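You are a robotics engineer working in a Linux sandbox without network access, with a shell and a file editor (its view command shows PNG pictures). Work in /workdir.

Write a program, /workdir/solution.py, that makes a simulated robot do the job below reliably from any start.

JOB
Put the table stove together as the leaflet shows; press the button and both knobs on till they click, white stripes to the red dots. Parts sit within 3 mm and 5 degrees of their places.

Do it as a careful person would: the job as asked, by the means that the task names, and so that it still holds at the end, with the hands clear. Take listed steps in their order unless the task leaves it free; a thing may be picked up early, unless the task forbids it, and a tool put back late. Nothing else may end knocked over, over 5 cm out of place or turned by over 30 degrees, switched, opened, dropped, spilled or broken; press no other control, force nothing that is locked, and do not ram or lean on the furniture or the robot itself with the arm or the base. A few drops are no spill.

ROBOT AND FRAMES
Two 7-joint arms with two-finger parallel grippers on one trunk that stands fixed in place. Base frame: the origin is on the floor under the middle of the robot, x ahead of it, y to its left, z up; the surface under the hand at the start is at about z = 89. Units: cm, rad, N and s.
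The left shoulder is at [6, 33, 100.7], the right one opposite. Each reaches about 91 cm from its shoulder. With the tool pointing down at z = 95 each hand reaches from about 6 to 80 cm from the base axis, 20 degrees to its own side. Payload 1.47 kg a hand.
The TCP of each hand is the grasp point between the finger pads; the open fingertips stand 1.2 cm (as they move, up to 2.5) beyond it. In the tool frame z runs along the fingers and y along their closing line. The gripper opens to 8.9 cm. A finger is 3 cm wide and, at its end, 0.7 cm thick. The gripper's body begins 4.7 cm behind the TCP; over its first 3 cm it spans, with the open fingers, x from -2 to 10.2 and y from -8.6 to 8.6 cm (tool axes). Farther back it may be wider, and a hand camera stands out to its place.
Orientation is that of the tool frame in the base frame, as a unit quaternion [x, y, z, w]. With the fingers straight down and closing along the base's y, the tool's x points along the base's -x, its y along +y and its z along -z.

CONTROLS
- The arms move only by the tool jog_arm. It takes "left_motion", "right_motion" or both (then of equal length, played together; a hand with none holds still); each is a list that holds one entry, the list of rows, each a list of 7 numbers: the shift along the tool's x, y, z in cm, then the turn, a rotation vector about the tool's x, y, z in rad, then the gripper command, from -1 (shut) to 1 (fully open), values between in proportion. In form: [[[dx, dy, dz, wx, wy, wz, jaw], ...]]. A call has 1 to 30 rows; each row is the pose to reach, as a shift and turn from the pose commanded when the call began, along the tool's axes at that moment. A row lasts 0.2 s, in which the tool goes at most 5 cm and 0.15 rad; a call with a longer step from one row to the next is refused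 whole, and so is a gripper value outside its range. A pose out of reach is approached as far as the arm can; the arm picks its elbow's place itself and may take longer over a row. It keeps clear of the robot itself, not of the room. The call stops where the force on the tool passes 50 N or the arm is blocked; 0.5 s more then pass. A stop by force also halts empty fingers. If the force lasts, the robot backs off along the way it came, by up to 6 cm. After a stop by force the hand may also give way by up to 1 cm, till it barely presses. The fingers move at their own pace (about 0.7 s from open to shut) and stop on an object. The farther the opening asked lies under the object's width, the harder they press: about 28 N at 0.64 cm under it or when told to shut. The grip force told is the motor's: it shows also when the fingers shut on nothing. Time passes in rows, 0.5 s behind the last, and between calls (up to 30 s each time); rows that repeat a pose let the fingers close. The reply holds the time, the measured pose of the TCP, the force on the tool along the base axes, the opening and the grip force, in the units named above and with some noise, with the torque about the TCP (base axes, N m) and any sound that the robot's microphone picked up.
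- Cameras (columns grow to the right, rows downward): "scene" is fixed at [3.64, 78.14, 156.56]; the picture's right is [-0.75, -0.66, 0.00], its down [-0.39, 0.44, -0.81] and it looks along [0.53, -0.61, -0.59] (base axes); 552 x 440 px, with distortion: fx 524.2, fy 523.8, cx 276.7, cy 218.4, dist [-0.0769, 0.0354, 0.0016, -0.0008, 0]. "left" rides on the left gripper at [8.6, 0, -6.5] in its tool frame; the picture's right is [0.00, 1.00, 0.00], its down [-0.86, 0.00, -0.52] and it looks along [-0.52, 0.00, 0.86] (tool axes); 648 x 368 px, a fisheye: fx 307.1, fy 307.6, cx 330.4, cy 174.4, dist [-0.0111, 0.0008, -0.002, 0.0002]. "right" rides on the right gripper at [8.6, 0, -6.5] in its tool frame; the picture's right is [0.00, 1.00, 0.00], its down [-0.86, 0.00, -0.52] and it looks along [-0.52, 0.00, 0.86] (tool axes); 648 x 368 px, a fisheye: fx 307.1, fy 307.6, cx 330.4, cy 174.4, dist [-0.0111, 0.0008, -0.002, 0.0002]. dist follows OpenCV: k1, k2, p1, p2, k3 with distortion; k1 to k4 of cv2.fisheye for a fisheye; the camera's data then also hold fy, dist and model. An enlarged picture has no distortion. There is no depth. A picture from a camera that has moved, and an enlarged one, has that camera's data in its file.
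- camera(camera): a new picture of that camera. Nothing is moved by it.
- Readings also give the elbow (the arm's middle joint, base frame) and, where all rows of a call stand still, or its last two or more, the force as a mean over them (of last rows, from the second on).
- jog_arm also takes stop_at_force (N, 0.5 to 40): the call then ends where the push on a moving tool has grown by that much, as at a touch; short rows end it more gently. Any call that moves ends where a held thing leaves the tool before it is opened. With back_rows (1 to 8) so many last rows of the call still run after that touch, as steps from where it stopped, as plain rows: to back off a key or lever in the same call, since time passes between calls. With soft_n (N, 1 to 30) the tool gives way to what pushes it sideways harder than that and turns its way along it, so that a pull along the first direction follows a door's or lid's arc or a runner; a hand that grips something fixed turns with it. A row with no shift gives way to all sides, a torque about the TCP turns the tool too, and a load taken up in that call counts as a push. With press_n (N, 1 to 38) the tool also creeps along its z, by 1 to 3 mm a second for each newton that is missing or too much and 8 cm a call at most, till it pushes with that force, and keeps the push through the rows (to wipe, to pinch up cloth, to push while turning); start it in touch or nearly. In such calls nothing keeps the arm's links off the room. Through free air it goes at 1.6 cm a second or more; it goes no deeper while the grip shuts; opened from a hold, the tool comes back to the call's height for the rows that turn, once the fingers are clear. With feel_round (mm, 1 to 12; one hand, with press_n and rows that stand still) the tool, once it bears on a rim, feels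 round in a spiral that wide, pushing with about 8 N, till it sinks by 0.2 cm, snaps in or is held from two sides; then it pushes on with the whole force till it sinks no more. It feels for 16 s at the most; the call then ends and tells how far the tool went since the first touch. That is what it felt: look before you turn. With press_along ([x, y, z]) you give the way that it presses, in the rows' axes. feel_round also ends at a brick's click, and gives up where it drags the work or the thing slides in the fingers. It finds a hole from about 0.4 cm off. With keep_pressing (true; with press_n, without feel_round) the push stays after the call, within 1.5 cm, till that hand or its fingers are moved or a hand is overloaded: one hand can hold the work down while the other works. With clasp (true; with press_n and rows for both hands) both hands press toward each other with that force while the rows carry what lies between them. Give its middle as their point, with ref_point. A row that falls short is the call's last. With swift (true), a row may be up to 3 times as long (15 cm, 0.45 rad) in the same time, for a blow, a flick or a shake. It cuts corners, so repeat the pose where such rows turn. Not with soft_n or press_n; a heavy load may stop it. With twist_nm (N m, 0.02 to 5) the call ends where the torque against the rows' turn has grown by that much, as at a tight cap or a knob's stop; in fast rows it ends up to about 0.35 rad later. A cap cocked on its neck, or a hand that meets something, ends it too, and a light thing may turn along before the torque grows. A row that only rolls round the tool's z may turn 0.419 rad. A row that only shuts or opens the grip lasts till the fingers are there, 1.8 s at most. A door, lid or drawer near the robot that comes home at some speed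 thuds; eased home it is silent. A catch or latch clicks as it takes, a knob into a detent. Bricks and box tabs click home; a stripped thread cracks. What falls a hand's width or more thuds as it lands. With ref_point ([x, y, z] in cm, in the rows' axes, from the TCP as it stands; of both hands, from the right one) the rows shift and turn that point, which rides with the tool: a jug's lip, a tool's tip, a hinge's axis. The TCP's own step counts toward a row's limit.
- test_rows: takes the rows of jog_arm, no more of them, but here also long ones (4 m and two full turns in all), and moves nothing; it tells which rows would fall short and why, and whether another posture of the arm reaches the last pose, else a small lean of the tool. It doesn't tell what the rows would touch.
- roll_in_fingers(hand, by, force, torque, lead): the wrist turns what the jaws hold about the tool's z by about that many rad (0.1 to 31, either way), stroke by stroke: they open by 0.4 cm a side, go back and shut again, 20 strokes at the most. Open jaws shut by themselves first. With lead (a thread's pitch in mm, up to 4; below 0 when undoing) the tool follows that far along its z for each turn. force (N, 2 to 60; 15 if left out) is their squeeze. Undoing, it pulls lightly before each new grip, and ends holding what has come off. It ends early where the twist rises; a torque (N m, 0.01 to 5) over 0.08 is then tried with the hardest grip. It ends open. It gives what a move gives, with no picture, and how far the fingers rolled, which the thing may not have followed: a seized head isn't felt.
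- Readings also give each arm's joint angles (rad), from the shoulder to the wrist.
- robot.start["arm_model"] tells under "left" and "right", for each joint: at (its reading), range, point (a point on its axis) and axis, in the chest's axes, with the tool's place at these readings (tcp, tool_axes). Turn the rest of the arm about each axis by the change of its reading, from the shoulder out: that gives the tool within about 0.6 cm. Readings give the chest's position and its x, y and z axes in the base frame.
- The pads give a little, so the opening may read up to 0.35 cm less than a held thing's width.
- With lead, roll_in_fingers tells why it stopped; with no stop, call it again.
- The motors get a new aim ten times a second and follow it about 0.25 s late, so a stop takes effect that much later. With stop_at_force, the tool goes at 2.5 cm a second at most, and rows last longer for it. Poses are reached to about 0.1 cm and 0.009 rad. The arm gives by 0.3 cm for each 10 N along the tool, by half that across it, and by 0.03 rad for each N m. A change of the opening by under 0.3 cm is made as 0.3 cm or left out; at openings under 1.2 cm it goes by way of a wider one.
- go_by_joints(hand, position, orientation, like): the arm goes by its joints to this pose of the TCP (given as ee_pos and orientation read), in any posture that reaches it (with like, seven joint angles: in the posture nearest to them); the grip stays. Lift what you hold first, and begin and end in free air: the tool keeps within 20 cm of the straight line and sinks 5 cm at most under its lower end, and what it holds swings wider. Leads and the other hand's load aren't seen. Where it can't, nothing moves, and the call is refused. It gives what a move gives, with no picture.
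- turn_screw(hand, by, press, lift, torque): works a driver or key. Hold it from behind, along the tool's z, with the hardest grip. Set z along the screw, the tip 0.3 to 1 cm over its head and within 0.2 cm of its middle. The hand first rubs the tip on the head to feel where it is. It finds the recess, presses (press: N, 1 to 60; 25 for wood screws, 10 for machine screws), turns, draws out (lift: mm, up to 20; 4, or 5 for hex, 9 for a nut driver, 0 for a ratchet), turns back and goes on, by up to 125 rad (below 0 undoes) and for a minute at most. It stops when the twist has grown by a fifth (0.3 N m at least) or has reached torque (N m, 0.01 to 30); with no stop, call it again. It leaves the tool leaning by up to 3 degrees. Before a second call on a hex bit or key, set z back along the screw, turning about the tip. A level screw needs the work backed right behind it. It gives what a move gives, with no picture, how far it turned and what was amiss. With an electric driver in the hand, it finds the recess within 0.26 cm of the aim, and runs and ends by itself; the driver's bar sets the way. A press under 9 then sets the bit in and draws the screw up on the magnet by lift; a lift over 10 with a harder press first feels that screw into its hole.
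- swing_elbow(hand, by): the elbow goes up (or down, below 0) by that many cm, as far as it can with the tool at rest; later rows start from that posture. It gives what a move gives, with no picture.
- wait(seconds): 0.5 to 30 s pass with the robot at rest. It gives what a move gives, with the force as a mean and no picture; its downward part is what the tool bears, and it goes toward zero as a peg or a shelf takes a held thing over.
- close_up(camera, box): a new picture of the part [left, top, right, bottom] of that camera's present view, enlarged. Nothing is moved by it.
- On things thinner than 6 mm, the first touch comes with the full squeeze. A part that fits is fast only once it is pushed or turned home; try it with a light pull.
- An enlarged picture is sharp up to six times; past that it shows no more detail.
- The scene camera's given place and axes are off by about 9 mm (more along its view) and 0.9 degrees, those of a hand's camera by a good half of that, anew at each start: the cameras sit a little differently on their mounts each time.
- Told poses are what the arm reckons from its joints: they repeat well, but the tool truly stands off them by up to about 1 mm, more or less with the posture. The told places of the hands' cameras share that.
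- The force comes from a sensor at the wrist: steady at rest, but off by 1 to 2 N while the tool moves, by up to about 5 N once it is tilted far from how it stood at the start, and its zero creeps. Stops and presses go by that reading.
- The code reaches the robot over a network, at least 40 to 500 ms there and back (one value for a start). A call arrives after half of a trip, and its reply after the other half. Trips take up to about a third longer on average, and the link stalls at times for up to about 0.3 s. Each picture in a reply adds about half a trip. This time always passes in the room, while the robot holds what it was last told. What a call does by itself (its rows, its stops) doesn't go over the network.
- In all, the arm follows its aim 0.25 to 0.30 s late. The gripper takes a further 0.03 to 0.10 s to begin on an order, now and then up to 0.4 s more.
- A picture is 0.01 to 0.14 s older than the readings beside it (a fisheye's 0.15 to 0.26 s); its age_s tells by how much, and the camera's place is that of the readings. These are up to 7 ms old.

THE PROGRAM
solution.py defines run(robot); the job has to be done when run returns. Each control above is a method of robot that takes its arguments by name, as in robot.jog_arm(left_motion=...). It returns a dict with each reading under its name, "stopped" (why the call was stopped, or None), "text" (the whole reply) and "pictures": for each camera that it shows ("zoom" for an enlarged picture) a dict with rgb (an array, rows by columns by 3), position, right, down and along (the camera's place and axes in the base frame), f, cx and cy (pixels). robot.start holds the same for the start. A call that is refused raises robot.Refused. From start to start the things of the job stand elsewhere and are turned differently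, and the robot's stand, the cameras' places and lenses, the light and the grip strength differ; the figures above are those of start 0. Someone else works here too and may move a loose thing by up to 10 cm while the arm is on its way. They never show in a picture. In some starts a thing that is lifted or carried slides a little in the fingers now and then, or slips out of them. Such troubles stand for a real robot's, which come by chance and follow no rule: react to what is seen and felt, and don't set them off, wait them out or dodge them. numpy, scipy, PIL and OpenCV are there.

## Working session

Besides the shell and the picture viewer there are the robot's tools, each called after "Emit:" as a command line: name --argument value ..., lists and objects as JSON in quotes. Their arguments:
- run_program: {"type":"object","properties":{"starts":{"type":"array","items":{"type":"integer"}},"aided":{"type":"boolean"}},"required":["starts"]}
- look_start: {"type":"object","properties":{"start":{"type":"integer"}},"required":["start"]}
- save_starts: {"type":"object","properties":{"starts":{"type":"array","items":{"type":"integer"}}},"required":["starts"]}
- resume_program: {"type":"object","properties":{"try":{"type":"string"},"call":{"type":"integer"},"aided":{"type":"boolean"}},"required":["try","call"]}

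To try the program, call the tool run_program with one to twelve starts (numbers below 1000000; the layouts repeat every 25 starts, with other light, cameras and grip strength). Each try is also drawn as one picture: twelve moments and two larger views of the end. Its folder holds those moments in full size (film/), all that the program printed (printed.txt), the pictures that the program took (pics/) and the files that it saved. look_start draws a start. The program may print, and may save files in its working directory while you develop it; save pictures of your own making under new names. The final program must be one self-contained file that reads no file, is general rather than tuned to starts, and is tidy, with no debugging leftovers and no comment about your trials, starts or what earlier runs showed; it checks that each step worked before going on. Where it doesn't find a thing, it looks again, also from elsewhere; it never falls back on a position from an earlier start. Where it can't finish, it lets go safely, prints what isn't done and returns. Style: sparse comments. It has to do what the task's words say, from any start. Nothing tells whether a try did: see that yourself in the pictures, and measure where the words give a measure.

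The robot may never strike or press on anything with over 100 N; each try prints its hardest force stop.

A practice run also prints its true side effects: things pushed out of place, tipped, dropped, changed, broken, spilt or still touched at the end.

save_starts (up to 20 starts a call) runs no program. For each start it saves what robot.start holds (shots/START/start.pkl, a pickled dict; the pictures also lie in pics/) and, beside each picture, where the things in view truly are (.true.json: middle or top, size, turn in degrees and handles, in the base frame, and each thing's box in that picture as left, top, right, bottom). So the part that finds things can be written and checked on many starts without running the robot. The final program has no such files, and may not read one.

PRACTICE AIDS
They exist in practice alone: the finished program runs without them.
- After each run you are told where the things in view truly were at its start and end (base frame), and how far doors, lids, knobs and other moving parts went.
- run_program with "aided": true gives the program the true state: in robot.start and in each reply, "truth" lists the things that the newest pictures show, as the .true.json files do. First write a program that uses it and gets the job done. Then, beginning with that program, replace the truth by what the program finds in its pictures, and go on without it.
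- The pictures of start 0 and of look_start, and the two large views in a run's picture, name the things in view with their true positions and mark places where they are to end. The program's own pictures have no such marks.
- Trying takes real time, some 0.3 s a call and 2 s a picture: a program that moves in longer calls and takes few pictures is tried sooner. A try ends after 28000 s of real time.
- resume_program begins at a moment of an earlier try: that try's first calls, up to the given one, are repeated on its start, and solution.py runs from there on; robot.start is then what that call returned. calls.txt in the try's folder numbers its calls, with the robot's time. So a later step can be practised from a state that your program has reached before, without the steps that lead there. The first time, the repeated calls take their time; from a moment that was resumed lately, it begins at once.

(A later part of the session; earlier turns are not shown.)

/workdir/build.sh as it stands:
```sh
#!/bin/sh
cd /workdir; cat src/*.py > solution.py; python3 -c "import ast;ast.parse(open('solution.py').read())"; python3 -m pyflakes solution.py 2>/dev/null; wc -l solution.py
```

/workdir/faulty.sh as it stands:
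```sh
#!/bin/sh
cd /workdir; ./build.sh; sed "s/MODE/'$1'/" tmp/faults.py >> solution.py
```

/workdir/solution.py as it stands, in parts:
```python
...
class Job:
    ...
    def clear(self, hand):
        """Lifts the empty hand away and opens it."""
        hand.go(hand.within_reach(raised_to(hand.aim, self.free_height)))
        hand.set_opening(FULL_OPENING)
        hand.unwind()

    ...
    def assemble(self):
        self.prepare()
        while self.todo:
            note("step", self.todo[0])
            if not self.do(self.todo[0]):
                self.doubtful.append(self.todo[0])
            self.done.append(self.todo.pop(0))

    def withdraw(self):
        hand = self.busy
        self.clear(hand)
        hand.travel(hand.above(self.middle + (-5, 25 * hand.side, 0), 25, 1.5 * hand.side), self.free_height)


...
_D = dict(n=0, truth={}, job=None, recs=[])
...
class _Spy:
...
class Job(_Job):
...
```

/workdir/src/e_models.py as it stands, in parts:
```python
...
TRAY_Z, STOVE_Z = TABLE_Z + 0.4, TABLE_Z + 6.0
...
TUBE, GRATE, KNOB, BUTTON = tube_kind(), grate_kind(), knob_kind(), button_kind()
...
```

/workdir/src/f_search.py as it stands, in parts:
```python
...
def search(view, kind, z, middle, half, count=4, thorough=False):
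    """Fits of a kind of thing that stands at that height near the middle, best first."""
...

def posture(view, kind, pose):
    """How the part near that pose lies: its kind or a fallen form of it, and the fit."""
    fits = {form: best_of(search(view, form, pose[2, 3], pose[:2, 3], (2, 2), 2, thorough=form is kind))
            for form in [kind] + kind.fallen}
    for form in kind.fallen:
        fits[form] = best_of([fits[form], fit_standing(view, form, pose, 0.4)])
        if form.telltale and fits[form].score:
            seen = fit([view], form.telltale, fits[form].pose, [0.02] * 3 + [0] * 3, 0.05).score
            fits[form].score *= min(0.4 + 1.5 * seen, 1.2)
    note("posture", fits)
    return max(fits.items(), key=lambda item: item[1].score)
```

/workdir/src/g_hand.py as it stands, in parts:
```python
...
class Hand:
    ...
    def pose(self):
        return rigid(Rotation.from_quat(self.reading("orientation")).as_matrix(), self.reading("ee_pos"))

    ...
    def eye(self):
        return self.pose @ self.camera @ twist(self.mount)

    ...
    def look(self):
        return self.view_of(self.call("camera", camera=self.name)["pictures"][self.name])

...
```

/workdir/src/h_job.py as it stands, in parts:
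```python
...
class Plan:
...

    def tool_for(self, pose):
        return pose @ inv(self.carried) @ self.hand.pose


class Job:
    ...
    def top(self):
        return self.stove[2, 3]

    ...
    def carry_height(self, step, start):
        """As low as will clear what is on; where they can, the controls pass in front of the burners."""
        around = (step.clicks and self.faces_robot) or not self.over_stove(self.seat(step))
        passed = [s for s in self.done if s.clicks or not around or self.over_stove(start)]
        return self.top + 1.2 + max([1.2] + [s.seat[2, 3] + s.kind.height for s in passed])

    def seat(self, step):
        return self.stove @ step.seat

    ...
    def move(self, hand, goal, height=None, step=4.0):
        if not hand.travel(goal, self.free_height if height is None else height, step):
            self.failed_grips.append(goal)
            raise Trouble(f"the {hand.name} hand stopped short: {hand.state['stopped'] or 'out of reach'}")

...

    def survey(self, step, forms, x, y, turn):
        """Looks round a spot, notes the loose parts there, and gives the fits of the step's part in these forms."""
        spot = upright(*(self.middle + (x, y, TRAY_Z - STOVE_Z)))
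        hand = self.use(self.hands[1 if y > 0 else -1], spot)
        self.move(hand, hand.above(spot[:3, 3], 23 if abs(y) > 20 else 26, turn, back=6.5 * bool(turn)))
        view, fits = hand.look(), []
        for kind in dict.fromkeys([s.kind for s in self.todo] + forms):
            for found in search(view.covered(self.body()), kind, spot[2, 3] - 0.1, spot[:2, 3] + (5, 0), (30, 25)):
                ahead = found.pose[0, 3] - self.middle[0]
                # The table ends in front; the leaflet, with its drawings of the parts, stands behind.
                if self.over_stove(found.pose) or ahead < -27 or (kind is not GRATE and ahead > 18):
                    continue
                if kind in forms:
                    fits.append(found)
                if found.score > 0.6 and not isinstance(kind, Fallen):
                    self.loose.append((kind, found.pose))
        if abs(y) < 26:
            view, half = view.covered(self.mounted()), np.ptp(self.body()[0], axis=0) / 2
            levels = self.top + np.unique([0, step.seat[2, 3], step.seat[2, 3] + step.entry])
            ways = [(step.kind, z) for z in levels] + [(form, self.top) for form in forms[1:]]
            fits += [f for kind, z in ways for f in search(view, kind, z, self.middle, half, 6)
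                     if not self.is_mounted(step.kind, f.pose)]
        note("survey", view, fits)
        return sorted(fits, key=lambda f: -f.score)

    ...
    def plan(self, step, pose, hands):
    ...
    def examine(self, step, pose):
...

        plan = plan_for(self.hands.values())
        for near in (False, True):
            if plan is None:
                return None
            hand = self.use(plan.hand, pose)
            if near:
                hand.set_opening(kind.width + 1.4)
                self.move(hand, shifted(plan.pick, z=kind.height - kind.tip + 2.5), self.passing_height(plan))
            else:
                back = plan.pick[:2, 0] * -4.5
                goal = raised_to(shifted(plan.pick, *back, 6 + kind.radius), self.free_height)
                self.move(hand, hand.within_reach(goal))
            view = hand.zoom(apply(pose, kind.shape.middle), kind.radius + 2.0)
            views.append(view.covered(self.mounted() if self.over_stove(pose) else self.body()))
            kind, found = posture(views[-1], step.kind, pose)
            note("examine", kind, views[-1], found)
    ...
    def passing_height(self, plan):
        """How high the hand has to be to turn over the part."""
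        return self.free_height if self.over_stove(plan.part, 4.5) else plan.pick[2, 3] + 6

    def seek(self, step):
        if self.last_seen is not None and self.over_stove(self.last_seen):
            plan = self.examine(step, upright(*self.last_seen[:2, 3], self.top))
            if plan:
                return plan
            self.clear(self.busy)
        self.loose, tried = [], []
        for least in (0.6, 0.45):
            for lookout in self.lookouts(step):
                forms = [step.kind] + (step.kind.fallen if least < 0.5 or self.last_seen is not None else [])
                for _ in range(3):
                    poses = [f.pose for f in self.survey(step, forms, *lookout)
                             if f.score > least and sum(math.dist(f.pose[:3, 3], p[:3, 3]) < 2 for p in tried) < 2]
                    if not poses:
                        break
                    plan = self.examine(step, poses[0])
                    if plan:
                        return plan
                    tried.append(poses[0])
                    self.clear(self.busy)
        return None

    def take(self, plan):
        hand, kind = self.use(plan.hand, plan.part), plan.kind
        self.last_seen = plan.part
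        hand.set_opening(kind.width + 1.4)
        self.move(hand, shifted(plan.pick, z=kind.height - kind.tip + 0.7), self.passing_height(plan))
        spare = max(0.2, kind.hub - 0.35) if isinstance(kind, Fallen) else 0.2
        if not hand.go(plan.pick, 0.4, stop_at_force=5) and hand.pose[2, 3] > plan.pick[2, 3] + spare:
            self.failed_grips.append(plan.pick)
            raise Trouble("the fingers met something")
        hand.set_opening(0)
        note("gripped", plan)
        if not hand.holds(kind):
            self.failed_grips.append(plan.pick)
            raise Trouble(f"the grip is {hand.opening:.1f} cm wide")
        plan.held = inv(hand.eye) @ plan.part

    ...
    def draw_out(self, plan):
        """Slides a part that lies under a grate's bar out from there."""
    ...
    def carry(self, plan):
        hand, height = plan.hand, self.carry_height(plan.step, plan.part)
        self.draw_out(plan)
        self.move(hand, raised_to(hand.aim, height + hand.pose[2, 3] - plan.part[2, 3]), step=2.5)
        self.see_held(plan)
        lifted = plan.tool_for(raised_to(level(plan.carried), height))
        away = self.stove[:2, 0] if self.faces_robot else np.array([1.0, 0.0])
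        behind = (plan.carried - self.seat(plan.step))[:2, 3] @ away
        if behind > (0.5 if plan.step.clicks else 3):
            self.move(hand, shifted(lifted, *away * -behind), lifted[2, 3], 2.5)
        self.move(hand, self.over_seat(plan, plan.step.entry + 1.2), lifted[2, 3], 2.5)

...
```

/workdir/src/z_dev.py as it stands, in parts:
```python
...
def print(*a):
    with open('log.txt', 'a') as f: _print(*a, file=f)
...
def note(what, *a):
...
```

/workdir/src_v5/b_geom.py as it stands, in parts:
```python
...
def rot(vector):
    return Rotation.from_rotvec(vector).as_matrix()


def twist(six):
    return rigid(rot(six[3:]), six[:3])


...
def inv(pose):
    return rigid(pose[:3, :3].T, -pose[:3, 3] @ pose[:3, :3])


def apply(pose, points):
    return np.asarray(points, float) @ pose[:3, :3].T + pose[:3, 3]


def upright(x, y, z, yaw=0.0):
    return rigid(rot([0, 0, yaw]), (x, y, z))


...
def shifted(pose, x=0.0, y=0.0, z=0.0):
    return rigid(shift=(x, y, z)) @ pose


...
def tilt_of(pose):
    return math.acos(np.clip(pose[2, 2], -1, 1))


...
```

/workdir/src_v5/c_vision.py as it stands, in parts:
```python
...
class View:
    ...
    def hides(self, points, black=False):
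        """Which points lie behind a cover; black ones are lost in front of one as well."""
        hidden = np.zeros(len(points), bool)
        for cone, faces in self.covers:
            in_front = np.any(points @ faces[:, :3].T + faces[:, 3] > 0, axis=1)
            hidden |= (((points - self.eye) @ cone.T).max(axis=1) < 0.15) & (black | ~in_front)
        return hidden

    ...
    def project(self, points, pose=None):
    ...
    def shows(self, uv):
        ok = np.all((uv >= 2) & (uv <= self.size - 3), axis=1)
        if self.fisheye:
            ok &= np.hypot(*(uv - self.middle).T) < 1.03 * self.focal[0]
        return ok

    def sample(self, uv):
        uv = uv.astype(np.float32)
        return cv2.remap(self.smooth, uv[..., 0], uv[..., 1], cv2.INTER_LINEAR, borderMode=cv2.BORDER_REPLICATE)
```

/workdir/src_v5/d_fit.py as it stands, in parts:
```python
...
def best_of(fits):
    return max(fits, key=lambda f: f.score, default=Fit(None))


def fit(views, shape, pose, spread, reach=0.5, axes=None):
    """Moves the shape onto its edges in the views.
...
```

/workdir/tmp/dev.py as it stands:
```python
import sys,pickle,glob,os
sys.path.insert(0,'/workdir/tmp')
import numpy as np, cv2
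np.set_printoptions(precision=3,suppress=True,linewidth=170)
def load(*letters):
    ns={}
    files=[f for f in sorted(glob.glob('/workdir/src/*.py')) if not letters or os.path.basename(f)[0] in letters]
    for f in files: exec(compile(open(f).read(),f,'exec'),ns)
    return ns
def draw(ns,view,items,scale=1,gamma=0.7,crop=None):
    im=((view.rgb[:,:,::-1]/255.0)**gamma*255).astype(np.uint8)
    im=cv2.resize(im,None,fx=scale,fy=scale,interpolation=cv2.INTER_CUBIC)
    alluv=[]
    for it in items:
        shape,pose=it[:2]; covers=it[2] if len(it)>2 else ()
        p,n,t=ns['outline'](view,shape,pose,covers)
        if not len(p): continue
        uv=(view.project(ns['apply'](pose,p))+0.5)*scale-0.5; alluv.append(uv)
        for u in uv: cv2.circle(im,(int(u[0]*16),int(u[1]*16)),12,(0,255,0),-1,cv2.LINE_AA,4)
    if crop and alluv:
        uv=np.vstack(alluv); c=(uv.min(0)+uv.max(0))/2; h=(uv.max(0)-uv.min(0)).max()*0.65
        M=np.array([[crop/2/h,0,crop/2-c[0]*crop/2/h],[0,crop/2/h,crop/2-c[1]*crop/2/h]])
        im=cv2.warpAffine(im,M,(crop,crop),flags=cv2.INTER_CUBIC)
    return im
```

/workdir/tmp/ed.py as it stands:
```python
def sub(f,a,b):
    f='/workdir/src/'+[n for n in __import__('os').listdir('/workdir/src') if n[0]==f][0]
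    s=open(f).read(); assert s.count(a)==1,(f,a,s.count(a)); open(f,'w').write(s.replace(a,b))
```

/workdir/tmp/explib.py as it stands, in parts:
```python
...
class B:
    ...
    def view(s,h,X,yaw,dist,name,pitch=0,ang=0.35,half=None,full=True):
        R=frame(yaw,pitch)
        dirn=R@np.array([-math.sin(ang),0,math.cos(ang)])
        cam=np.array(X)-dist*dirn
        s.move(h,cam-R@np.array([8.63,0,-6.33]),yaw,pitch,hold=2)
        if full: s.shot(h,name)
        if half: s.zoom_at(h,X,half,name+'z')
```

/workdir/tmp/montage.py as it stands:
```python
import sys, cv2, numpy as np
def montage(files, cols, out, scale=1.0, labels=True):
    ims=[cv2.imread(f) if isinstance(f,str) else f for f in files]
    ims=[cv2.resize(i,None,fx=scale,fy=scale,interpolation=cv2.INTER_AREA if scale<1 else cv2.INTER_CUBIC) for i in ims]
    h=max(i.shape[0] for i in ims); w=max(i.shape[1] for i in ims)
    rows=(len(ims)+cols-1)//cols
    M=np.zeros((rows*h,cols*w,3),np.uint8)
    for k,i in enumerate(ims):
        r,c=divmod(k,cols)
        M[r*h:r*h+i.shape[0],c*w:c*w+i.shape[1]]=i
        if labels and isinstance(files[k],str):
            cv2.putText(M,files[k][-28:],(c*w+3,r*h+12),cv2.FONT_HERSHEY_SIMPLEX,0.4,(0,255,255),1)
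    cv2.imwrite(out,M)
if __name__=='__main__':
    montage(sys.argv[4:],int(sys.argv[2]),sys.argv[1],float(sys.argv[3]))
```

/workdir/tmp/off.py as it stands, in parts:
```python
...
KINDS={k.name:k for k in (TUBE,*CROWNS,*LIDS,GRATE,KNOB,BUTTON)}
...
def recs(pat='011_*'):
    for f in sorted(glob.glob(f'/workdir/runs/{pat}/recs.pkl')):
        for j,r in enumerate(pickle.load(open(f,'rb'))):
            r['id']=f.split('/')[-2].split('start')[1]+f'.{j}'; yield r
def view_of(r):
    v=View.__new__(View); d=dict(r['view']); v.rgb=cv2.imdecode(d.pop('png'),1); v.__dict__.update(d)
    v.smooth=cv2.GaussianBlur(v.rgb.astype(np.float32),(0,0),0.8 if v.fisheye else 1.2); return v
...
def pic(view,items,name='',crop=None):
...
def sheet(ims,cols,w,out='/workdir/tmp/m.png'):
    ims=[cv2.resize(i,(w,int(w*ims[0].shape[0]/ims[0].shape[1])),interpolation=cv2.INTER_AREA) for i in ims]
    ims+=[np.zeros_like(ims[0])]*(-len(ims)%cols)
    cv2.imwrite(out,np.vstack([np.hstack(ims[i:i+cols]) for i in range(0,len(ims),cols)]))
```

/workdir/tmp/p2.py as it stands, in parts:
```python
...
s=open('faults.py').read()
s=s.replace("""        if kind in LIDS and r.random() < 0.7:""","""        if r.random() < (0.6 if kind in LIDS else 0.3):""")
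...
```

```bash
cd /workdir && cp -r src src_v6 && cd tmp && cat > e1.py <<'EOF'
from ed import sub
sub('f','''def posture(view, kind, pose):
    """How the part near that pose lies: its kind or a fallen form of it, and the fit."""
    fits = {form: best_of(search(view, form, pose[2, 3], pose[:2, 3], (2, 2), 2, thorough=form is kind))
            for form in [kind] + kind.fallen}
''','''def fit_aslant(view, kind, pose):
    found = fit([view], kind.shape, pose, [0.6, 0.6, 1.0, 0.15, 0.15, 0.1 * bool(kind.period)], 0.7)
    found.score *= min(1.0, found.shown / 0.6)
    return found


def search_aslant(view, middle):
    """Fits of a grate that leans on something near the middle, bred from random poses."""
    random, (points, normals) = np.random.default_rng(0), GRATE.sign
    probes = np.vstack([points + side * np.pad(normals, ((0, 0), (0, 1))) for side in (-0.45, 0.45)])

    def contrast(sixes):
        places = probes @ rot(sixes[:, 3:]).transpose(0, 2, 1) + sixes[:, None, :3]
        uv = view.project(places.reshape(-1, 3))
        on, beside = np.hsplit(view.sample(uv.reshape(len(sixes), -1, 2)).mean(2), 2)
        seen = np.logical_and(*np.hsplit(view.shows(uv).reshape(len(sixes), -1), 2))
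        return np.mean(seen * np.tanh(6 * (beside - on) / (beside + on + 30)), axis=1)

    best = [*middle, TRAY_Z + 4.5, 0, 0, 0] + random.uniform(-1, 1, (32000, 6)) * [15, 15, 5, 0.7, 0.7, math.pi / 4]
    best = best[np.argsort(-contrast(best))[:150]]
    for step in np.linspace(1.1, 0.3, 9):
        tries = best[:, None] + step * random.normal(0, [0.5, 0.5, 0.8, 0.12, 0.12, 0.07], (len(best), 40, 6))
        tries[:, 0] = best
        scores = contrast(tries.reshape(-1, 6)).reshape(len(best), -1)
        best = tries[np.arange(len(best)), scores.argmax(1)][np.argsort(-scores.max(1))[:int(0.72 * len(best))]]
    return [fit_aslant(view, GRATE, twist(six)) for six in best]


def posture(view, kind, pose):
    """How the part near that pose lies: its kind or a fallen form of it, and the fit."""
    fits = {form: best_of(search(view, form, pose[2, 3], pose[:2, 3], (2, 2), 2, thorough=form is kind))
            for form in [kind] + kind.fallen}
    if tilt_of(pose) > 0.1:
        fits[kind] = best_of([fits[kind], fit_aslant(view, kind, pose)])
''')
EOF
python3 e1.py && cat > gr3.py <<'EOF'
from off import *
import time,sys
rs=[r for r in recs('036_start64') if r['what']=='survey' and r['kind']=='grate']
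print(rs[0].keys())
for r in rs:
    v=view_of(r); t=time.time()
    c=v.eye+v.pose[:3,2]*(89.4-v.eye[2])/v.pose[2,2]
    for mid in ((63,36),(58,30),(68,42)):
        fits=search_aslant(v,mid); f=best_of(fits)
        print(r['id'],c[:2].round(),round(time.time()-t,1),[round(x.score,2) for x in fits],round(f.shown,2),apply(f.pose,GRATE.shape.middle).round(1),round(np.degrees(tilt_of(f.pose))))
EOF
python3 gr3.py | head -50; cat ../src/z_dev.py
```

```text
dict_keys(['view', 'truth', 'what', 'kind', 'n', 'stove', 'id'])
64.28 [62. 27.] 2.0 [0.29, 0.36, 0.37, 0.41, 0.36, 0.32, 0.39] 1.0 [60.7 30.2 98. ] 35
64.28 [62. 27.] 3.8 [0.35, 0.19, 0.2, 0.33, 0.2, 0.21, 0.17] 0.94 [70.  30.7 92.6] 40
64.28 [62. 27.] 5.6 [0.73, 0.32, 0.33, 0.33, 0.29, 0.25, 0.28] 1.0 [61.8 34.3 94.2] 26
64.29 [59. 44.] 1.5 [0.91, 0.49, 0.91, 0.29, 0.91, 0.3, 0.27] 0.94 [61.5 33.5 94.9] 27
64.29 [59. 44.] 3.1 [0.91, 0.91, 0.91, 0.28, 0.3, 0.39, 0.37] 0.94 [61.5 33.5 94.9] 27
64.29 [59. 44.] 5.1 [0.91, 0.41, 0.27, 0.27, 0.91, 0.25, 0.31] 0.94 [61.5 33.5 94.9] 27
64.30 [43. 40.] 1.8 [np.float64(0.42), 0.58, 0.58, 0.65, 0.47, 0.24, 0.41] 0.62 [61.7 33.6 94.9] 26
64.30 [43. 40.] 3.4 [0.22, 0.88, np.float64(0.42), 0.47, 0.24, 0.43, 0.38] 0.63 [61.5 33.4 94.8] 27
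64.30 [43. 40.] 5.0 [0.32, 0.34, 0.24, 0.31, 0.88, np.float64(0.36), np.float64(0.37)] 0.63 [61.5 33.4 94.9] 27
64.31 [47. 25.] 2.1 [0.2, np.float64(0.23), 0.38, 0.2, np.float64(0.27), 0.23, 0.25] 0.73 [64.1 30.5 93.1] 39
64.31 [47. 25.] 4.2 [0.25, 0.26, 0.21, 0.22, 0.23, 0.19, 0.25] 0.79 [ 53.7  17.9 100.4] 12
64.31 [47. 25.] 5.9 [0.27, 0.21, np.float64(0.32), 0.29, 0.25, 0.25, np.float64(0.16)] 0.48 [66.3 29.8 94. ] 34
64.32 [61. 21.] 1.5 [0.22, 0.22, 0.22, 0.28, 0.25, 0.21, 0.24] 1.0 [59.7 37.1 94.3] 36
64.32 [61. 21.] 3.4 [0.25, 0.3, 0.18, 0.29, 0.3, 0.16, 0.19] 1.0 [59.9 37.7 93.7] 36
64.32 [61. 21.] 5.3 [0.41, 0.29, 0.47, 0.69, 0.34, 0.24, 0.32] 1.0 [61.2 34.2 94.5] 29
64.33 [60. 39.] 1.8 [0.94, 0.59, 0.48, 0.42, 0.44, 0.37, 0.4] 1.0 [61.4 33.6 94.9] 28
64.33 [60. 39.] 3.2 [0.94, 0.94, 0.94, 0.93, 0.94, 0.94, 0.53] 1.0 [61.4 33.6 94.9] 28
64.33 [60. 39.] 4.7 [0.94, 0.69, 0.5, 0.52, 0.29, 0.36, 0.32] 1.0 [61.4 33.6 94.8] 28
64.34 [52. 15.] 1.8 [0.42, 0.65, 0.31, 0.24, 0.44, 0.43, 0.18] 0.7 [61.  34.2 93.8] 28
64.34 [52. 15.] 3.2 [0.44, 0.24, 0.63, 0.22, 0.25, 0.27, 0.35] 0.7 [61.  34.2 93.9] 28
64.34 [52. 15.] 4.8 [0.65, 0.22, 0.26, 0.22, 0.21, 0.31, np.float64(0.28)] 0.7 [60.9 34.3 93.6] 27
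64.35 [ 59. -23.] 1.6 [0.0, 0.0, 0.0, 0.0, 0.0, 0.0, 0.0] 0.0 [63.4 23.1 91.8] 22
64.35 [ 59. -23.] 2.8 [0.0, 0.0, np.float64(0.16), 0.0, 0.0, 0.0, 0.0] 0.49 [65.  14.3 91.7] 39
64.35 [ 59. -23.] 4.1 [0.0, 0.0, 0.0, 0.0, 0.0, 0.0, 0.0] 0.0 [79.9 27.7 91.7] 41


import pickle as _pickle, time as _time, traceback as _tb
np.set_printoptions(precision=3, suppress=True, linewidth=200)
_D = dict(n=0, truth={}, job=None, recs=[])
_print = print
def print(*a):
    with open('log.txt', 'a') as f: _print(*a, file=f)
def _draw(view, items, name, crop=False):
    im = ((view.rgb[:, :, ::-1] / 255.0) ** 0.7 * 255).astype(np.uint8)
    k = 2 if view.fisheye else 1
    im = cv2.resize(im, None, fx=k, fy=k, interpolation=cv2.INTER_CUBIC)
    for shape, pose, *rest in items:
        p, n, t, _ = outline(view, shape, pose)
        if len(p):
            uv = (view.project(apply(pose, p)) + 0.5) * k - 0.5
            for u in uv[::1 if view.fisheye else 2]: cv2.circle(im, (int(u[0] * 16), int(u[1] * 16)), 12, (0, 255, 0), -1, cv2.LINE_AA, 4)
            if rest: cv2.putText(im, rest[0], tuple(int(v) for v in uv.mean(0)), 0, 0.5, (0, 255, 255), 1)
    cv2.putText(im, f"{_D['n']} {name}", (4, 16), 0, 0.6, (0, 255, 255), 2)
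    cv2.imwrite(f"dev_{_D['n']:03d}_{name.replace(' ', '_')}.jpg", im)
def _true(kind, pose):
    best = None
    for t in _D.get('last') or []:
        if kind.name.split()[-1] in t['name'] and 'tray' not in t['name']:
            d = np.hypot(*(np.array(t['centre'][:2]) - pose[:2, 3]))
            if best is None or d < best[0]: best = d, t
    if best is None: return ''
    t = best[1]
    return f"TRUE d={np.array(t['centre']) - apply(pose, kind.shape.middle)} yaw {t['yaw'] + 90} tilt {t['tilt']}"
def note(what, *a):
    job = _D['job']
    if what == 'calibrated':
        hand, seen, r, x = a
        print(' calib', hand.name, x[:6], six_of(job.stove @ upright(*x[6:])), [round(f.score, 2) for _, f in seen], 'rms', np.sqrt(np.mean(r[7:].reshape(-1, 6) ** 2, axis=1)).round(1))
    elif what == 'survey':
        view, fits = a
        kind = job.todo[0].kind
        if job.last_seen is not None: _D['recs'].append(_pack(view, what='survey', kind=kind.name, n=_D['n'], stove=job.stove))
        print(' survey', ' '.join(f"{f.score:.2f}({f.pose[0,3]:.1f},{f.pose[1,3]:.1f},{f.pose[2,3]:.1f})" for f in fits if f.score > 0.45))
        _draw(view, [(k.shape, p, k.name) for k, p in job.loose if k is not kind] + [(kind.shape, f.pose, f"{f.score:.2f}") for f in fits if f.score > 0.45], 'survey')
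    elif what == 'examine':
        kind, view, f = a
        _D['recs'].append(_pack(view, what='examine', kind=kind.name, found=f.pose, n=_D['n']))
        print(' examine', round(f.score, 2), None if f.pose is None else f.pose[:3, 3].round(2))
        if f.score < 0.65: _draw(view, [] if f.pose is None else [(kind.shape, f.pose)], 'examine')
    elif what == 'examined':
        kind, views, f = a
        print(' examined', round(f.score, 2), six_of(f.pose), _true(kind, f.pose))
        _draw(views[-1], [(kind.shape, f.pose)], 'examined')
    elif what == 'gripped':
        plan, = a; h = plan.hand; t, l = h.angles(h.pose)
        print(' gripped', h.name, 'w', h.opening, 'F', h.reading('grasp_force'), f'turn {t:.2f} lean {np.linalg.norm(l):.2f}', 'gap', round(gripper_gaps(plan.pick, plan.kind.width + 1.4, np.vstack(job.obstacles(plan.part))).min(), 2))
    elif what == 'posture':
        if len(a[0]) > 1: print(' posture', [round(f.score, 2) for f in a[0].values()])
    elif what == 'tipped':
        h = a[0].hand; print(' tipped', h.name, 'cost', round(a[0].cost, 2), a[0].step.seat[:2, 3], h.pose[:3, 3] - job.over_seat(a[0], 0)[:3, 3], 'turn', round(h.angles(h.pose)[0], 2), 'w', h.opening, 'q', h.reading('joint angles'), 'elbow', h.reading('elbow'))
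    elif what == 'tight':
        _D['tight'] = a[0].score
    elif what == 'held':
        hand, kind, view, pose, axes, f = a
        print(' held', round(_D['tight'], 2), round(f.score, 2), six_of(inv(axes) @ f.pose @ inv(pose) @ axes), 'w', hand.opening, _true(kind, f.pose))
        _draw(view, [(kind.shape, f.pose)], 'held')
        _D['recs'].append(_pack(view, what='held', kind=kind.name, pose=pose, axes=axes, found=f.pose, n=_D['n']))
    elif what == 'stove':
        step, view, old, f = a
        print(' stove', round(f.score, 2), round(f.shown, 2), six_of(inv(old @ step.seat) @ f.pose @ step.seat))
        if f.score < 0.85: _draw(view, [(STOVE.shape, f.pose)], 'stove')
    elif what in ('lowered', 'pressed', 'felt', 'pulled'):
        step, plan = a; hand = plan.hand
        print('', what, plan.carried[:3, 3] - job.seat(step)[:3, 3], 'F', hand.reading('contact_force'), 'w', hand.opening)
    elif what == 'check':
        step, view, seat, f = a
        print(' check', round(f.score, 2), six_of(inv(seat) @ f.pose), _true(step.kind, seat))
        _draw(view, [(step.kind.shape, f.pose)], 'check')
    elif what == 'trouble':
        print('TROUBLE at call', _D['n'], a[0].pose[:3, 3], 'w', a[0].opening)
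        a[0].robot.wait(seconds=2)
        r = a[0].robot.camera(camera='scene')
        for t in (r.get('truth') or []) + (_D.get('last') or []):
            if job.todo[0].kind.name.split()[-1] in t['name']: print('      ', t['name'], t['centre'], t['yaw'], t['tilt'])
    elif what == 'step':
        print('STEP', a[0].name, 'call', _D['n'], 't', max(h.state['t'] for h in job.hands.values()))
    else:
        print(' ', what, *a)
def _pack(view, **more):
    d = {k: v for k, v in view.__dict__.items() if k not in ('smooth', 'rgb')}
    d['png'] = cv2.imencode('.png', view.rgb)[1]
    return dict(view=d, truth=_D.get('last'), **more)
def job_elbow(name):
    return [h for h in _D['job'].hands.values() if h.name == name][0].reading('elbow')
class _Spy:
    def __init__(self, robot): self._r = robot; self.start = robot.start; self.Refused = robot.Refused
    def __getattr__(self, name):
        def call(**kw):
            r = getattr(self._r, name)(**kw); _D['n'] += 1
            if r.get('truth'): _D['last'] = r['truth']
            extra = [l for l in r['text'].split('\n') if l.strip() and not l.startswith(('left_', 'right_', 'chest', 't:', 'right joints allow', 'left joints allow'))]
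            extra = [l for l in extra if not l.startswith('stops so far')]
            extra = ['TOUCH' if 'changed by as much as was asked' in l else l for l in extra]
            if name not in ('camera', 'close_up') and (extra or r.get('stopped')): print('    ', _D['n'], name, extra)
            if name == 'swing_elbow' and 0: print('    swing', kw, job_elbow(kw['hand']), '->', r[kw['hand'] + '_elbow'], r[kw['hand'] + '_ee_pos'])
            for h in (_D['job'].hands.values() if 'right_elbow' in r else ()):
                q = np.array(r[h.name + '_joint angles']); w = np.abs(q[:5:2] - [-h.side * h.bearing(r[h.name + '_ee_pos']), 0, 0])
                _D['wind'] = np.maximum(_D.get('wind', 0), w); _D['j6'] = min(_D.get('j6', 9), q[5])
                if w.max() > 1.7 and h.name + '_motion' in kw: print('    WIND', _D['n'], h.name, q, r[h.name + '_ee_pos'])
            if 'right_elbow' in r:
                wall = min(_D['job'].stove[1, 3], 13) - 65
                _D['elbow'] = min(_D.get('elbow', 99), round(r['right_elbow'][1] - wall, 1))
                if r['right_elbow'][1] - wall < 11 and 'right_motion' in kw: print('    ELBOW', _D['n'], r['right_elbow'], r['right_ee_pos'])
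            return r
        return call
_Job = Job
class Job(_Job):
    def __init__(self, robot):
        _D['job'] = self
        super().__init__(robot)
_run = run
def run(robot):
    t0 = _time.process_time()
    try: _run(_Spy(robot))
    except Exception: print(_tb.format_exc()); raise
    finally: _pickle.dump(_D['recs'], open('recs.pkl', 'wb')); print('END calls', _D['n'], 'cpu', round(_time.process_time() - t0, 1), 'elbow', _D.get('elbow'), 'wind', _D.get('wind'), 'j6', _D.get('j6'))
```

```bash
cd /workdir/tmp && cat > e2.py <<'EOF'
from ed import sub
sub('f','''def fit_aslant(view, kind, pose):
    found = fit([view], kind.shape, pose, [0.6, 0.6, 1.0, 0.15, 0.15, 0.1 * bool(kind.period)], 0.7)
    found.score *= min(1.0, found.shown / 0.6)
    return found


def search_aslant(view, middle):
    """Fits of a grate that leans on something near the middle, bred from random poses."""
''','''def fit_aslant(view, kind, poses):
    """The best fit of a leaning part, from these poses and then from random ones near the best."""
    random, spread = np.random.default_rng(0), np.array([0.6, 0.6, 1.0, 0.15, 0.15, 0.1 * bool(kind.period)])
    found = best_of(fit([view], kind.shape, pose, spread, 0.7) for pose in poses)
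    for _ in range(12):
        if found.score < 0.85:
            start = found.pose @ twist(random.normal(0, 0.6 * spread))
            found = best_of([found, fit([view], kind.shape, start, spread, 0.7)])
    found.score *= min(1.0, found.shown / 0.6)
    return found


def search_aslant(view, middle):
    """The fit of a grate that leans on something near the middle, bred from random poses."""
''')
sub('f','''    return [fit_aslant(view, GRATE, twist(six)) for six in best]
''','''    return fit_aslant(view, GRATE, [twist(six) for six in best])
''')
sub('f','fit_aslant(view, kind, pose)])','fit_aslant(view, kind, [pose])])')
EOF
python3 e2.py && cat > gr3.py <<'EOF'
from off import *
import time,sys
rs=[r for r in recs('036_start64') if r['what']=='survey' and r['kind']=='grate']
for r in rs[:7]:
    v=view_of(r); t=time.time()
    for mid in ((63,36),(58,30),(68,42)):
        f=search_aslant(v,mid)
        print(r['id'],round(time.time()-t,1),round(f.score,2),round(f.shown,2),apply(f.pose,GRATE.shape.middle).round(1),round(np.degrees(tilt_of(f.pose))))
EOF
python3 gr3.py | head -50
```

```text
64.28 2.6 0.43 1.0 [60.8 30.4 97.8] 35
64.28 5.0 0.36 0.88 [69.6 30.4 92.6] 39
64.28 7.2 0.84 1.0 [61.6 33.5 95. ] 27
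64.29 1.7 0.91 0.94 [61.5 33.5 94.9] 27
64.29 3.2 0.91 0.94 [61.5 33.5 94.9] 27
64.29 4.8 0.91 0.94 [61.5 33.5 94.9] 27
64.30 1.8 0.88 0.63 [61.5 33.4 94.8] 27
64.30 3.6 0.88 0.63 [61.5 33.4 94.8] 27
64.30 5.1 0.88 0.63 [61.5 33.4 94.9] 27
64.31 2.2 0.24 0.26 [68.3 30.4 95.8] 31
64.31 4.7 0.29 0.8 [ 53.4  17.4 101. ] 11
64.31 6.8 0.28 0.38 [67.1 31.  94.6] 28
64.32 2.3 0.33 1.0 [59.8 38.2 93.2] 36
64.32 5.7 0.34 1.0 [59.7 38.1 93.2] 31
64.32 7.7 0.87 1.0 [61.7 33.7 94.7] 27
64.33 1.6 0.94 1.0 [61.4 33.6 94.9] 28
64.33 3.1 0.94 1.0 [61.4 33.6 94.9] 28
64.33 4.8 0.94 1.0 [61.4 33.6 94.8] 28
64.34 2.2 0.81 0.69 [61.5 33.6 94.9] 27
64.34 4.4 0.82 0.69 [61.5 33.6 94.8] 27
64.34 6.3 0.81 0.69 [61.5 33.6 94.9] 27
```

```bash
cd /workdir/tmp && cat > e3.py <<'EOF'
from ed import sub
sub('f','''def search_aslant(view, middle):
    """The fit of a grate that leans on something near the middle, bred from random poses."""
''','''def search_aslant(view, middle, others):
    """The fit of a grate that leans on something near the middle, off the others; it is bred from random poses."""
''')
sub('f','''        seen = np.logical_and(*np.hsplit(view.shows(uv).reshape(len(sixes), -1), 2))
''','''        seen = np.logical_and(*np.hsplit(view.shows(uv).reshape(len(sixes), -1), 2))
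        for other in others:
            seen[np.hypot(*(sixes[:, :2] - other[:2, 3]).T) < 6] = False
''')
sub('h','''    def survey(self, step, forms, x, y, turn):
        """Looks round a spot, notes the loose parts there, and gives the fits of the step's part in these forms."""
''','''    def survey(self, step, fallen, x, y, turn):
        """Looks round a spot, notes the loose parts there, and gives the fits of the step's part, also as fallen."""
''')
sub('h','''        view, fits = hand.look(), []
''','''        view, forms, fits = hand.look(), [step.kind] + step.kind.fallen * fallen, []
''')
sub('h','''        note("survey", view, fits)
''','''        if fallen and step.kind is GRATE:
            near = spot if self.last_seen is None else self.last_seen
            fits.append(search_aslant(view, near[:2, 3], [self.seat(s) for s in self.done if s.kind is GRATE]))
        note("survey", view, fits)
''')
sub('h','''                forms = [step.kind] + (step.kind.fallen if least < 0.5 or self.last_seen is not None else [])
                for _ in range(3):
                    poses = [f.pose for f in self.survey(step, forms, *lookout)
''','''                for _ in range(3):
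                    poses = [f.pose for f in self.survey(step, least < 0.5 or self.last_seen is not None, *lookout)
''')
sub('h','''    def tool_for(self, pose):
''','''    def hover(self, gap):
        """The pose from which the fingers come down on the part, with that gap over its top."""
        return self.part @ upright(0, 0, self.kind.height - self.kind.tip + gap) @ self.grip

    def tool_for(self, pose):
''')
sub('h','self.move(hand, shifted(plan.pick, z=kind.height - kind.tip + 2.5), self.passing_height(plan))','self.move(hand, plan.hover(2.5), self.passing_height(plan))')
sub('h','self.move(hand, shifted(plan.pick, z=kind.height - kind.tip + 0.7), self.passing_height(plan))','self.move(hand, plan.hover(0.7), self.passing_height(plan))')
sub('h','''        hand, height = plan.hand, self.carry_height(plan.step, plan.part)
        self.draw_out(plan)
''','''        hand = plan.hand
        height = self.carry_height(plan.step, plan.part) + plan.kind.radius * math.sin(tilt_of(plan.part))
        self.draw_out(plan)
''')
EOF
python3 e3.py && cd .. && ./faulty.sh 'late only quick'
```

```text
1568 solution.py
```

```bash
cd /workdir && ls runs | tail -12; d=$(ls -d runs/036_start64); grep -n "calib\|STEP\|TROUBLE" $d/log.txt | cut -c1-200; grep -n -A12 "TROUBLE" $d/log.txt | head -40 | cut -c1-200; ls shots | head -50 | tr '\n' ' '; sed -n 1,5p $d/calls.txt | cut -c1-200
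```

```text
035_start43
035_start44
035_start46
036_start45
036_start47
036_start49
036_start62
036_start63
036_start64
037_start49
037_start62
037_start64
1: calib right [ 0.166  0.282 -0.413  0.004  0.008 -0.   ] [64.617  7.81  94.986  0.     0.    -0.014] [0.99, 0.98, 1.0, 0.98, 0.98] rms [0.7 0.5 0.4 0.6 0.6]
2: calib left [ 0.171  0.233  0.223 -0.002 -0.005  0.012] [64.741  7.78  95.006  0.     0.    -0.017] [0.99, 0.99, 0.99, 0.99, 0.99] rms [0.4 0.5 0.4 0.5 0.6]
3:STEP tube on the stove's left call 39 t 65.2
16:STEP tube on the stove's right call 65 t 108.2
29:STEP large crown on the stove's left call 94 t 153.0
40:STEP small crown on the stove's right call 120 t 196.7
51:STEP large lid on the stove's left call 149 t 247.7
64:STEP small lid on the stove's right call 173 t 284.4
77:STEP grate on the stove's left call 200 t 325.9
85:TROUBLE at call 218 [ 59.92  20.99 106.34] w 0.0
107:STEP grate on the stove's right call 279 t 461.2
85:TROUBLE at call 218 [ 59.92  20.99 106.34] w 0.0
86-grate on the stove's left: the left hand stopped short: stopped in row 10 (left hand): the held thing left the tool; the commanded pose is now the measured one
87- examine 0.0 None
88- survey 
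89- survey 
90- survey 
91- survey 
92- survey 
93- survey 0.58(61.7,32.8,89.6)
94- survey 
95- survey 1.00(83.4,-26.9,89.0)
96- examine 0.99 [ 83.34 -26.93  89.17]
97- examine 0.98 [ 83.34 -26.9   89.18]
0 1 10 11 2 3 4 5 6 7 8 9 1 3.5 s jog_arm
2 5.9 s jog_arm
3 8.4 s jog_arm
4 10.3 s jog_arm
5 13.0 s jog_arm
```

```bash
cd /workdir && python3 - <<'EOF'
import pickle
s=pickle.load(open('shots/0/start.pkl','rb'))
am={k:{'point':[list(map(float,s['arm_model'][k]['point'][0]))]} for k in ('left','right')}
print(am)
open('tmp/resume.py','w').write('''

def run(robot):
    st = dict(robot.wait(seconds=0.5)); st['arm_model'] = %r
    st['pictures'] = {n: robot.camera(camera=n)['pictures'][n] for n in ('left', 'right')}
    spy = _Spy(robot); spy.start = st
    job = Job(spy)
    R = RESUME
    job.hands[-1].mount, job.hands[1].mount = np.array(R['right']), np.array(R['left'])
    job.stove = twist(np.array(R['stove']))
    job.done, job.todo = job.todo[:R['n']], job.todo[R['n']:R['n'] + R['steps']]
    job.busy = job.hands[R['side']]; job.busy.jaw = -1.0
    job.clear(job.busy)
    seek = job.seek
    def first(step):
        job.seek = seek; job.last_seen = upright(*R['last']); return seek(step)
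    job.seek = first
    job.prepare = lambda: None
    try: job.assemble(); job.withdraw()
    except Trouble as t: print('STOPPED', t)
    except Exception: print(_tb.format_exc()); raise
    finally: _pickle.dump(_D['recs'], open('recs.pkl', 'wb'))
''' % am)
EOF
./build.sh; cat tmp/resume.py >> solution.py; echo "RESUME = dict(right=[0.166,0.282,-0.413,0.004,0.008,0], left=[0.171,0.233,0.223,-0.002,-0.005,0.012], stove=[64.741,7.78,95.0,0,0,-0.017], n=6, steps=1, side=1, last=(60,25,100))" >> solution.py
```

```text
{'left': {'point': [[6.0, 33.0, 0.0]]}, 'right': {'point': [[6.0, -33.0, 0.0]]}}
1568 solution.py
```

Emit:
resume_program --try "036_start64" --call 218

```text
start 64: the program ran to its end; ended at 492 s after 78 calls; force stops 0; side effects: none; picture: runs/038_start64/film.png
truly, at the start (base frame, cm): table stove middle [62.4, 7.7, 92.6], turned -91.0 degrees; brass mixing tube middle [55.4, 48.6, 90.5], turned -88.0 degrees; large burner crown middle [62.9, 48.1, 90.9], turned -88.0 degrees; large burner lid middle [63.2, 38.5, 90.1], turned -88.0 degrees; stove grate middle [80.2, 40.1, 91.8], turned 4.0 degrees; brass mixing tube middle [55.0, -19.6, 90.5], turned -170.0 degrees; small burner crown middle [61.7, -20.4, 90.9], turned -5.0 degrees; small burner lid middle [63.5, -32.2, 90.1], turned -89.0 degrees; stove grate middle [83.5, -27.1, 91.8], turned -4.0 degrees; stove knob middle [55.7, 37.6, 90.6], turned -88.0 degrees; stove knob middle [56.0, -33.0, 90.6], turned -89.0 degrees; igniter button middle [55.9, -27.2, 90.1], turned -89.0 degrees
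truly, at the end (base frame, cm): table stove middle [62.4, 7.7, 92.6], turned -91.0 degrees; large burner crown middle [64.8, 17.5, 96.5], turned -119.0 degrees; large burner lid middle [64.8, 17.5, 98.1], turned -59.0 degrees; stove grate middle [64.8, 17.6, 97.6], turned 89.0 degrees; stove grate middle [83.5, -27.1, 91.8], turned -4.0 degrees; stove knob middle [54.9, 38.6, 90.6], turned -47.0 degrees; stove knob middle [56.0, -33.0, 90.6], turned -89.0 degrees; igniter button middle [55.9, -27.2, 90.1], turned -89.0 degrees; white stove parts tray middle [69.4, -27.3, 89.5], turned -89.0 degrees; grey stove parts tray middle [69.0, 43.5, 89.5], turned -89.0 degrees
```

```bash
cd /workdir && cut -c1-200 runs/038_start64/log.txt; ls runs/038_start64
```

```text
STEP grate on the stove's left call 2 t 362.6
 examine 0.0 None
 survey 
 survey 0.90(62.1,32.5,92.6)
 examine 0.94 [62.06 32.49 92.63]
 examine 0.48 [62.02 32.46 92.56]
 survey 0.91(62.1,32.5,92.6)
 examine 0.93 [62.04 32.51 92.62]
 examine 0.93 [62.04 32.48 92.61]
 examined 0.93 [62.041 32.499 92.604 -0.459 -0.115  0.469] 
 gripped left w 0.6 F 27.5 turn -1.20 lean 0.47 gap 8.26
     33 jog_arm ['stopped in row 8 (left hand): the held thing left the tool; the commanded pose is now the measured one']
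TROUBLE at call 33 [ 58.82  38.73 107.93] w 0.0
grate on the stove's left: the left hand stopped short: stopped in row 8 (left hand): the held thing left the tool; the commanded pose is now the measured one
 survey 0.93(60.8,33.7,92.3)
 examine 0.33 [60.73 33.58 92.21]
 survey 0.94(60.8,33.7,92.3)
 examine 0.9 [60.72 33.64 92.27]
 examine 0.94 [60.72 33.61 92.29]
 examined 0.92 [60.718 33.629 92.271 -0.276  0.113  0.633] 
 gripped left w 0.6 F 27.5 turn -1.05 lean 0.29 gap 8.67
 held 0.35 0.75 [ 0.063  0.099 -0.132  0.008  0.101 -0.004] w 0.6 
 held 1.0 1.0 [-0.002  0.    -0.028 -0.003  0.023 -0.001] w 0.6 
 stove 1.0 0.37 [-0.023  0.023 -0.016 -0.     0.     0.   ]
 lowered [-0.035  0.025 -0.006] F [ 0.9  0.  -0.9] w 0.6
 check 0.83 [-0.027  0.072 -0.01   0.002  0.001  0.002] 
calls.txt
dev_004_examine.jpg
dev_008_survey.jpg
dev_010_survey.jpg
dev_017_examine.jpg
dev_023_survey.jpg
dev_029_examined.jpg
dev_041_survey.jpg
dev_045_examine.jpg
dev_050_survey.jpg
dev_056_examined.jpg
dev_061_held.jpg
dev_065_held.jpg
dev_072_check.jpg
film
film.png
log.txt
pics
printed.txt
recs.pkl
solution.py
```

```bash
cd /workdir && python3 tmp/montage.py tmp/m.png 3 0.6 runs/038_start64/dev_017_examine.jpg runs/038_start64/dev_045_examine.jpg runs/038_start64/dev_056_examined.jpg; python3 -c "
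from PIL import Image; print(Image.open('/workdir/tmp/m.png').size)"
```

```text
(1167, 389)
```

View /workdir/tmp/m.png

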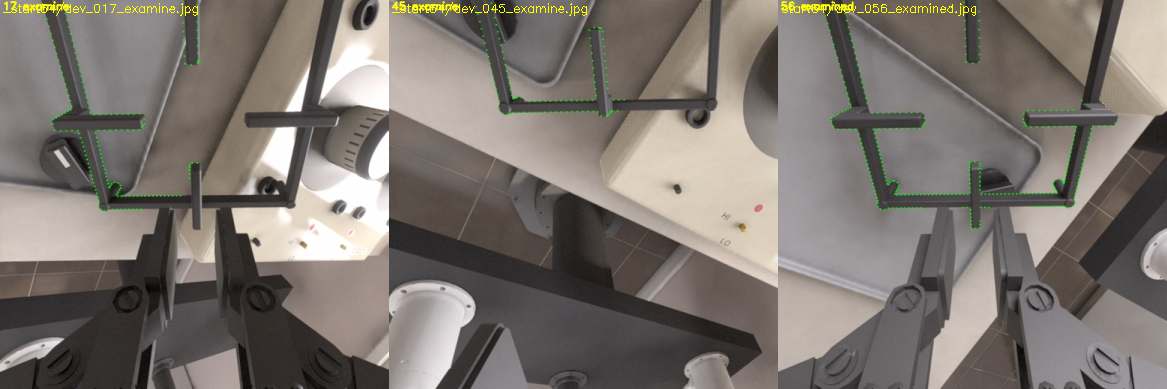

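```bash
cd /workdir/tmp && cat > e4.py <<'EOF'
from ed import sub
sub('f','''            found = best_of([found, fit([view], kind.shape, start, spread, 0.7)])
    found.score *= min(1.0, found.shown / 0.6)
    return found
''','''            found = best_of([found, fit([view], kind.shape, start, spread, 0.7)])
    return found
''')
sub('f','''    return fit_aslant(view, GRATE, [twist(six) for six in best])
''','''    found = fit_aslant(view, GRATE, [twist(six) for six in best])
    found.score *= min(1.0, found.shown / 0.6)
    return found
''')
EOF
python3 e4.py; cat > cr1.py <<'EOF'
from off import *
def ports(view, kind, pose):
    eye = apply(inv(pose), view.eye)
    a = math.atan2(eye[1], eye[0]) + np.linspace(-0.9, 0.9, 120)
    r = kind.radius
    wall = np.array([[(r * math.cos(t), r * math.sin(t), z) for t in a] for z in (0.55, 0.85, 2.15, 2.45)]).reshape(-1,3)
    P=apply(pose, wall); uv=view.project(P)
    light = view.sample(uv.reshape(4, -1, 2)).mean(2)
    ripple = np.abs(np.diff(light, axis=1)).mean(1) / light.mean()
    ripple2 = np.median(np.abs(light[:,4:]-light[:,:-4]),axis=1)/light.mean()
    return ripple2[:2].mean(), ripple2[2:].mean(), np.degrees(math.atan2(np.hypot(*eye[:2]),eye[2]-1.5)), (view.shows(uv)&~view.hides(P)).mean()
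if __name__=='__main__':
    out=[]; ims=[]
    for pat in ('03[2-7]*','02*'):
      for r in recs(pat):
        if r['what']=='examine' and 'crown' in r['kind'] and r['found'] is not None:
            v=view_of(r); k=KINDS[r['kind']]
            lo,hi,ang,sh=ports(v,k,r['found'])
            out.append((hi/lo,lo,hi,ang,sh,pat,r['id'],r['kind'],v,r))
    out.sort(key=lambda o:o[0])
    print(len(out))
    for o in out[:24]+out[len(out)//2:len(out)//2+3]: print(np.round(o[:5],3),*o[5:8])
    sheet([pic(o[8],[],o[6]+f' {o[0]:.2f}') for o in out[:12]],4,330)
EOF
python3 cr1.py
```

```text
95
[ 0.021  0.162  0.003 26.018  1.   ] 03[2-7]* 64.30 small crown
[0.79  0.06  0.048 8.308 1.   ] 03[2-7]* 63.11 large crown
[0.828 0.037 0.031 8.    1.   ] 03[2-7]* 64.29 small crown
[0.883 0.042 0.037 5.452 1.   ] 03[2-7]* 49.51 small crown
[0.913 0.053 0.049 5.894 1.   ] 03[2-7]* 44.51 small crown
[0.92  0.037 0.034 5.718 1.   ] 03[2-7]* 43.28 small crown
[0.935 0.053 0.049 5.793 1.   ] 03[2-7]* 44.32 small crown
[1.03  0.038 0.039 5.753 1.   ] 03[2-7]* 44.25 small crown
[1.033 0.058 0.06  9.987 1.   ] 03[2-7]* 44.47 large crown
[1.078 0.025 0.027 7.532 1.   ] 03[2-7]* 63.8 large crown
[ 1.158  0.005  0.005 15.025  1.   ] 03[2-7]* 64.27 small crown
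[1.159 0.04  0.046 5.682 1.   ] 03[2-7]* 47.12 small crown
[1.207 0.047 0.056 6.029 1.   ] 03[2-7]* 49.12 small crown
[ 1.222  0.064  0.079 10.824  1.   ] 03[2-7]* 44.21 large crown
[1.235 0.059 0.073 8.979 1.   ] 03[2-7]* 49.34 large crown
[1.271 0.049 0.062 6.036 1.   ] 03[2-7]* 49.43 small crown
[1.273 0.056 0.071 6.945 1.   ] 03[2-7]* 43.71 small crown
[ 1.281  0.028  0.036 14.52   1.   ] 03[2-7]* 64.18 large crown
[1.292 0.022 0.029 7.092 1.   ] 03[2-7]* 49.49 small crown
[ 1.36   0.039  0.053 11.748  1.   ] 03[2-7]* 45.8 large crown
[ 1.396  0.064  0.09  13.719  1.   ] 03[2-7]* 62.26 large crown
[ 1.495  0.051  0.076 10.694  1.   ] 03[2-7]* 44.28 large crown
[1.515 0.036 0.055 8.692 1.   ] 03[2-7]* 46.27 small crown
[1.53  0.053 0.081 8.364 1.   ] 03[2-7]* 62.12 small crown
[ 3.133  0.042  0.131 22.697  1.   ] 03[2-7]* 49.13 small crown
[ 3.198  0.043  0.137 21.342  1.   ] 03[2-7]* 44.29 large crown
[ 3.302  0.021  0.071 10.065  1.   ] 03[2-7]* 40.25 large crown
```

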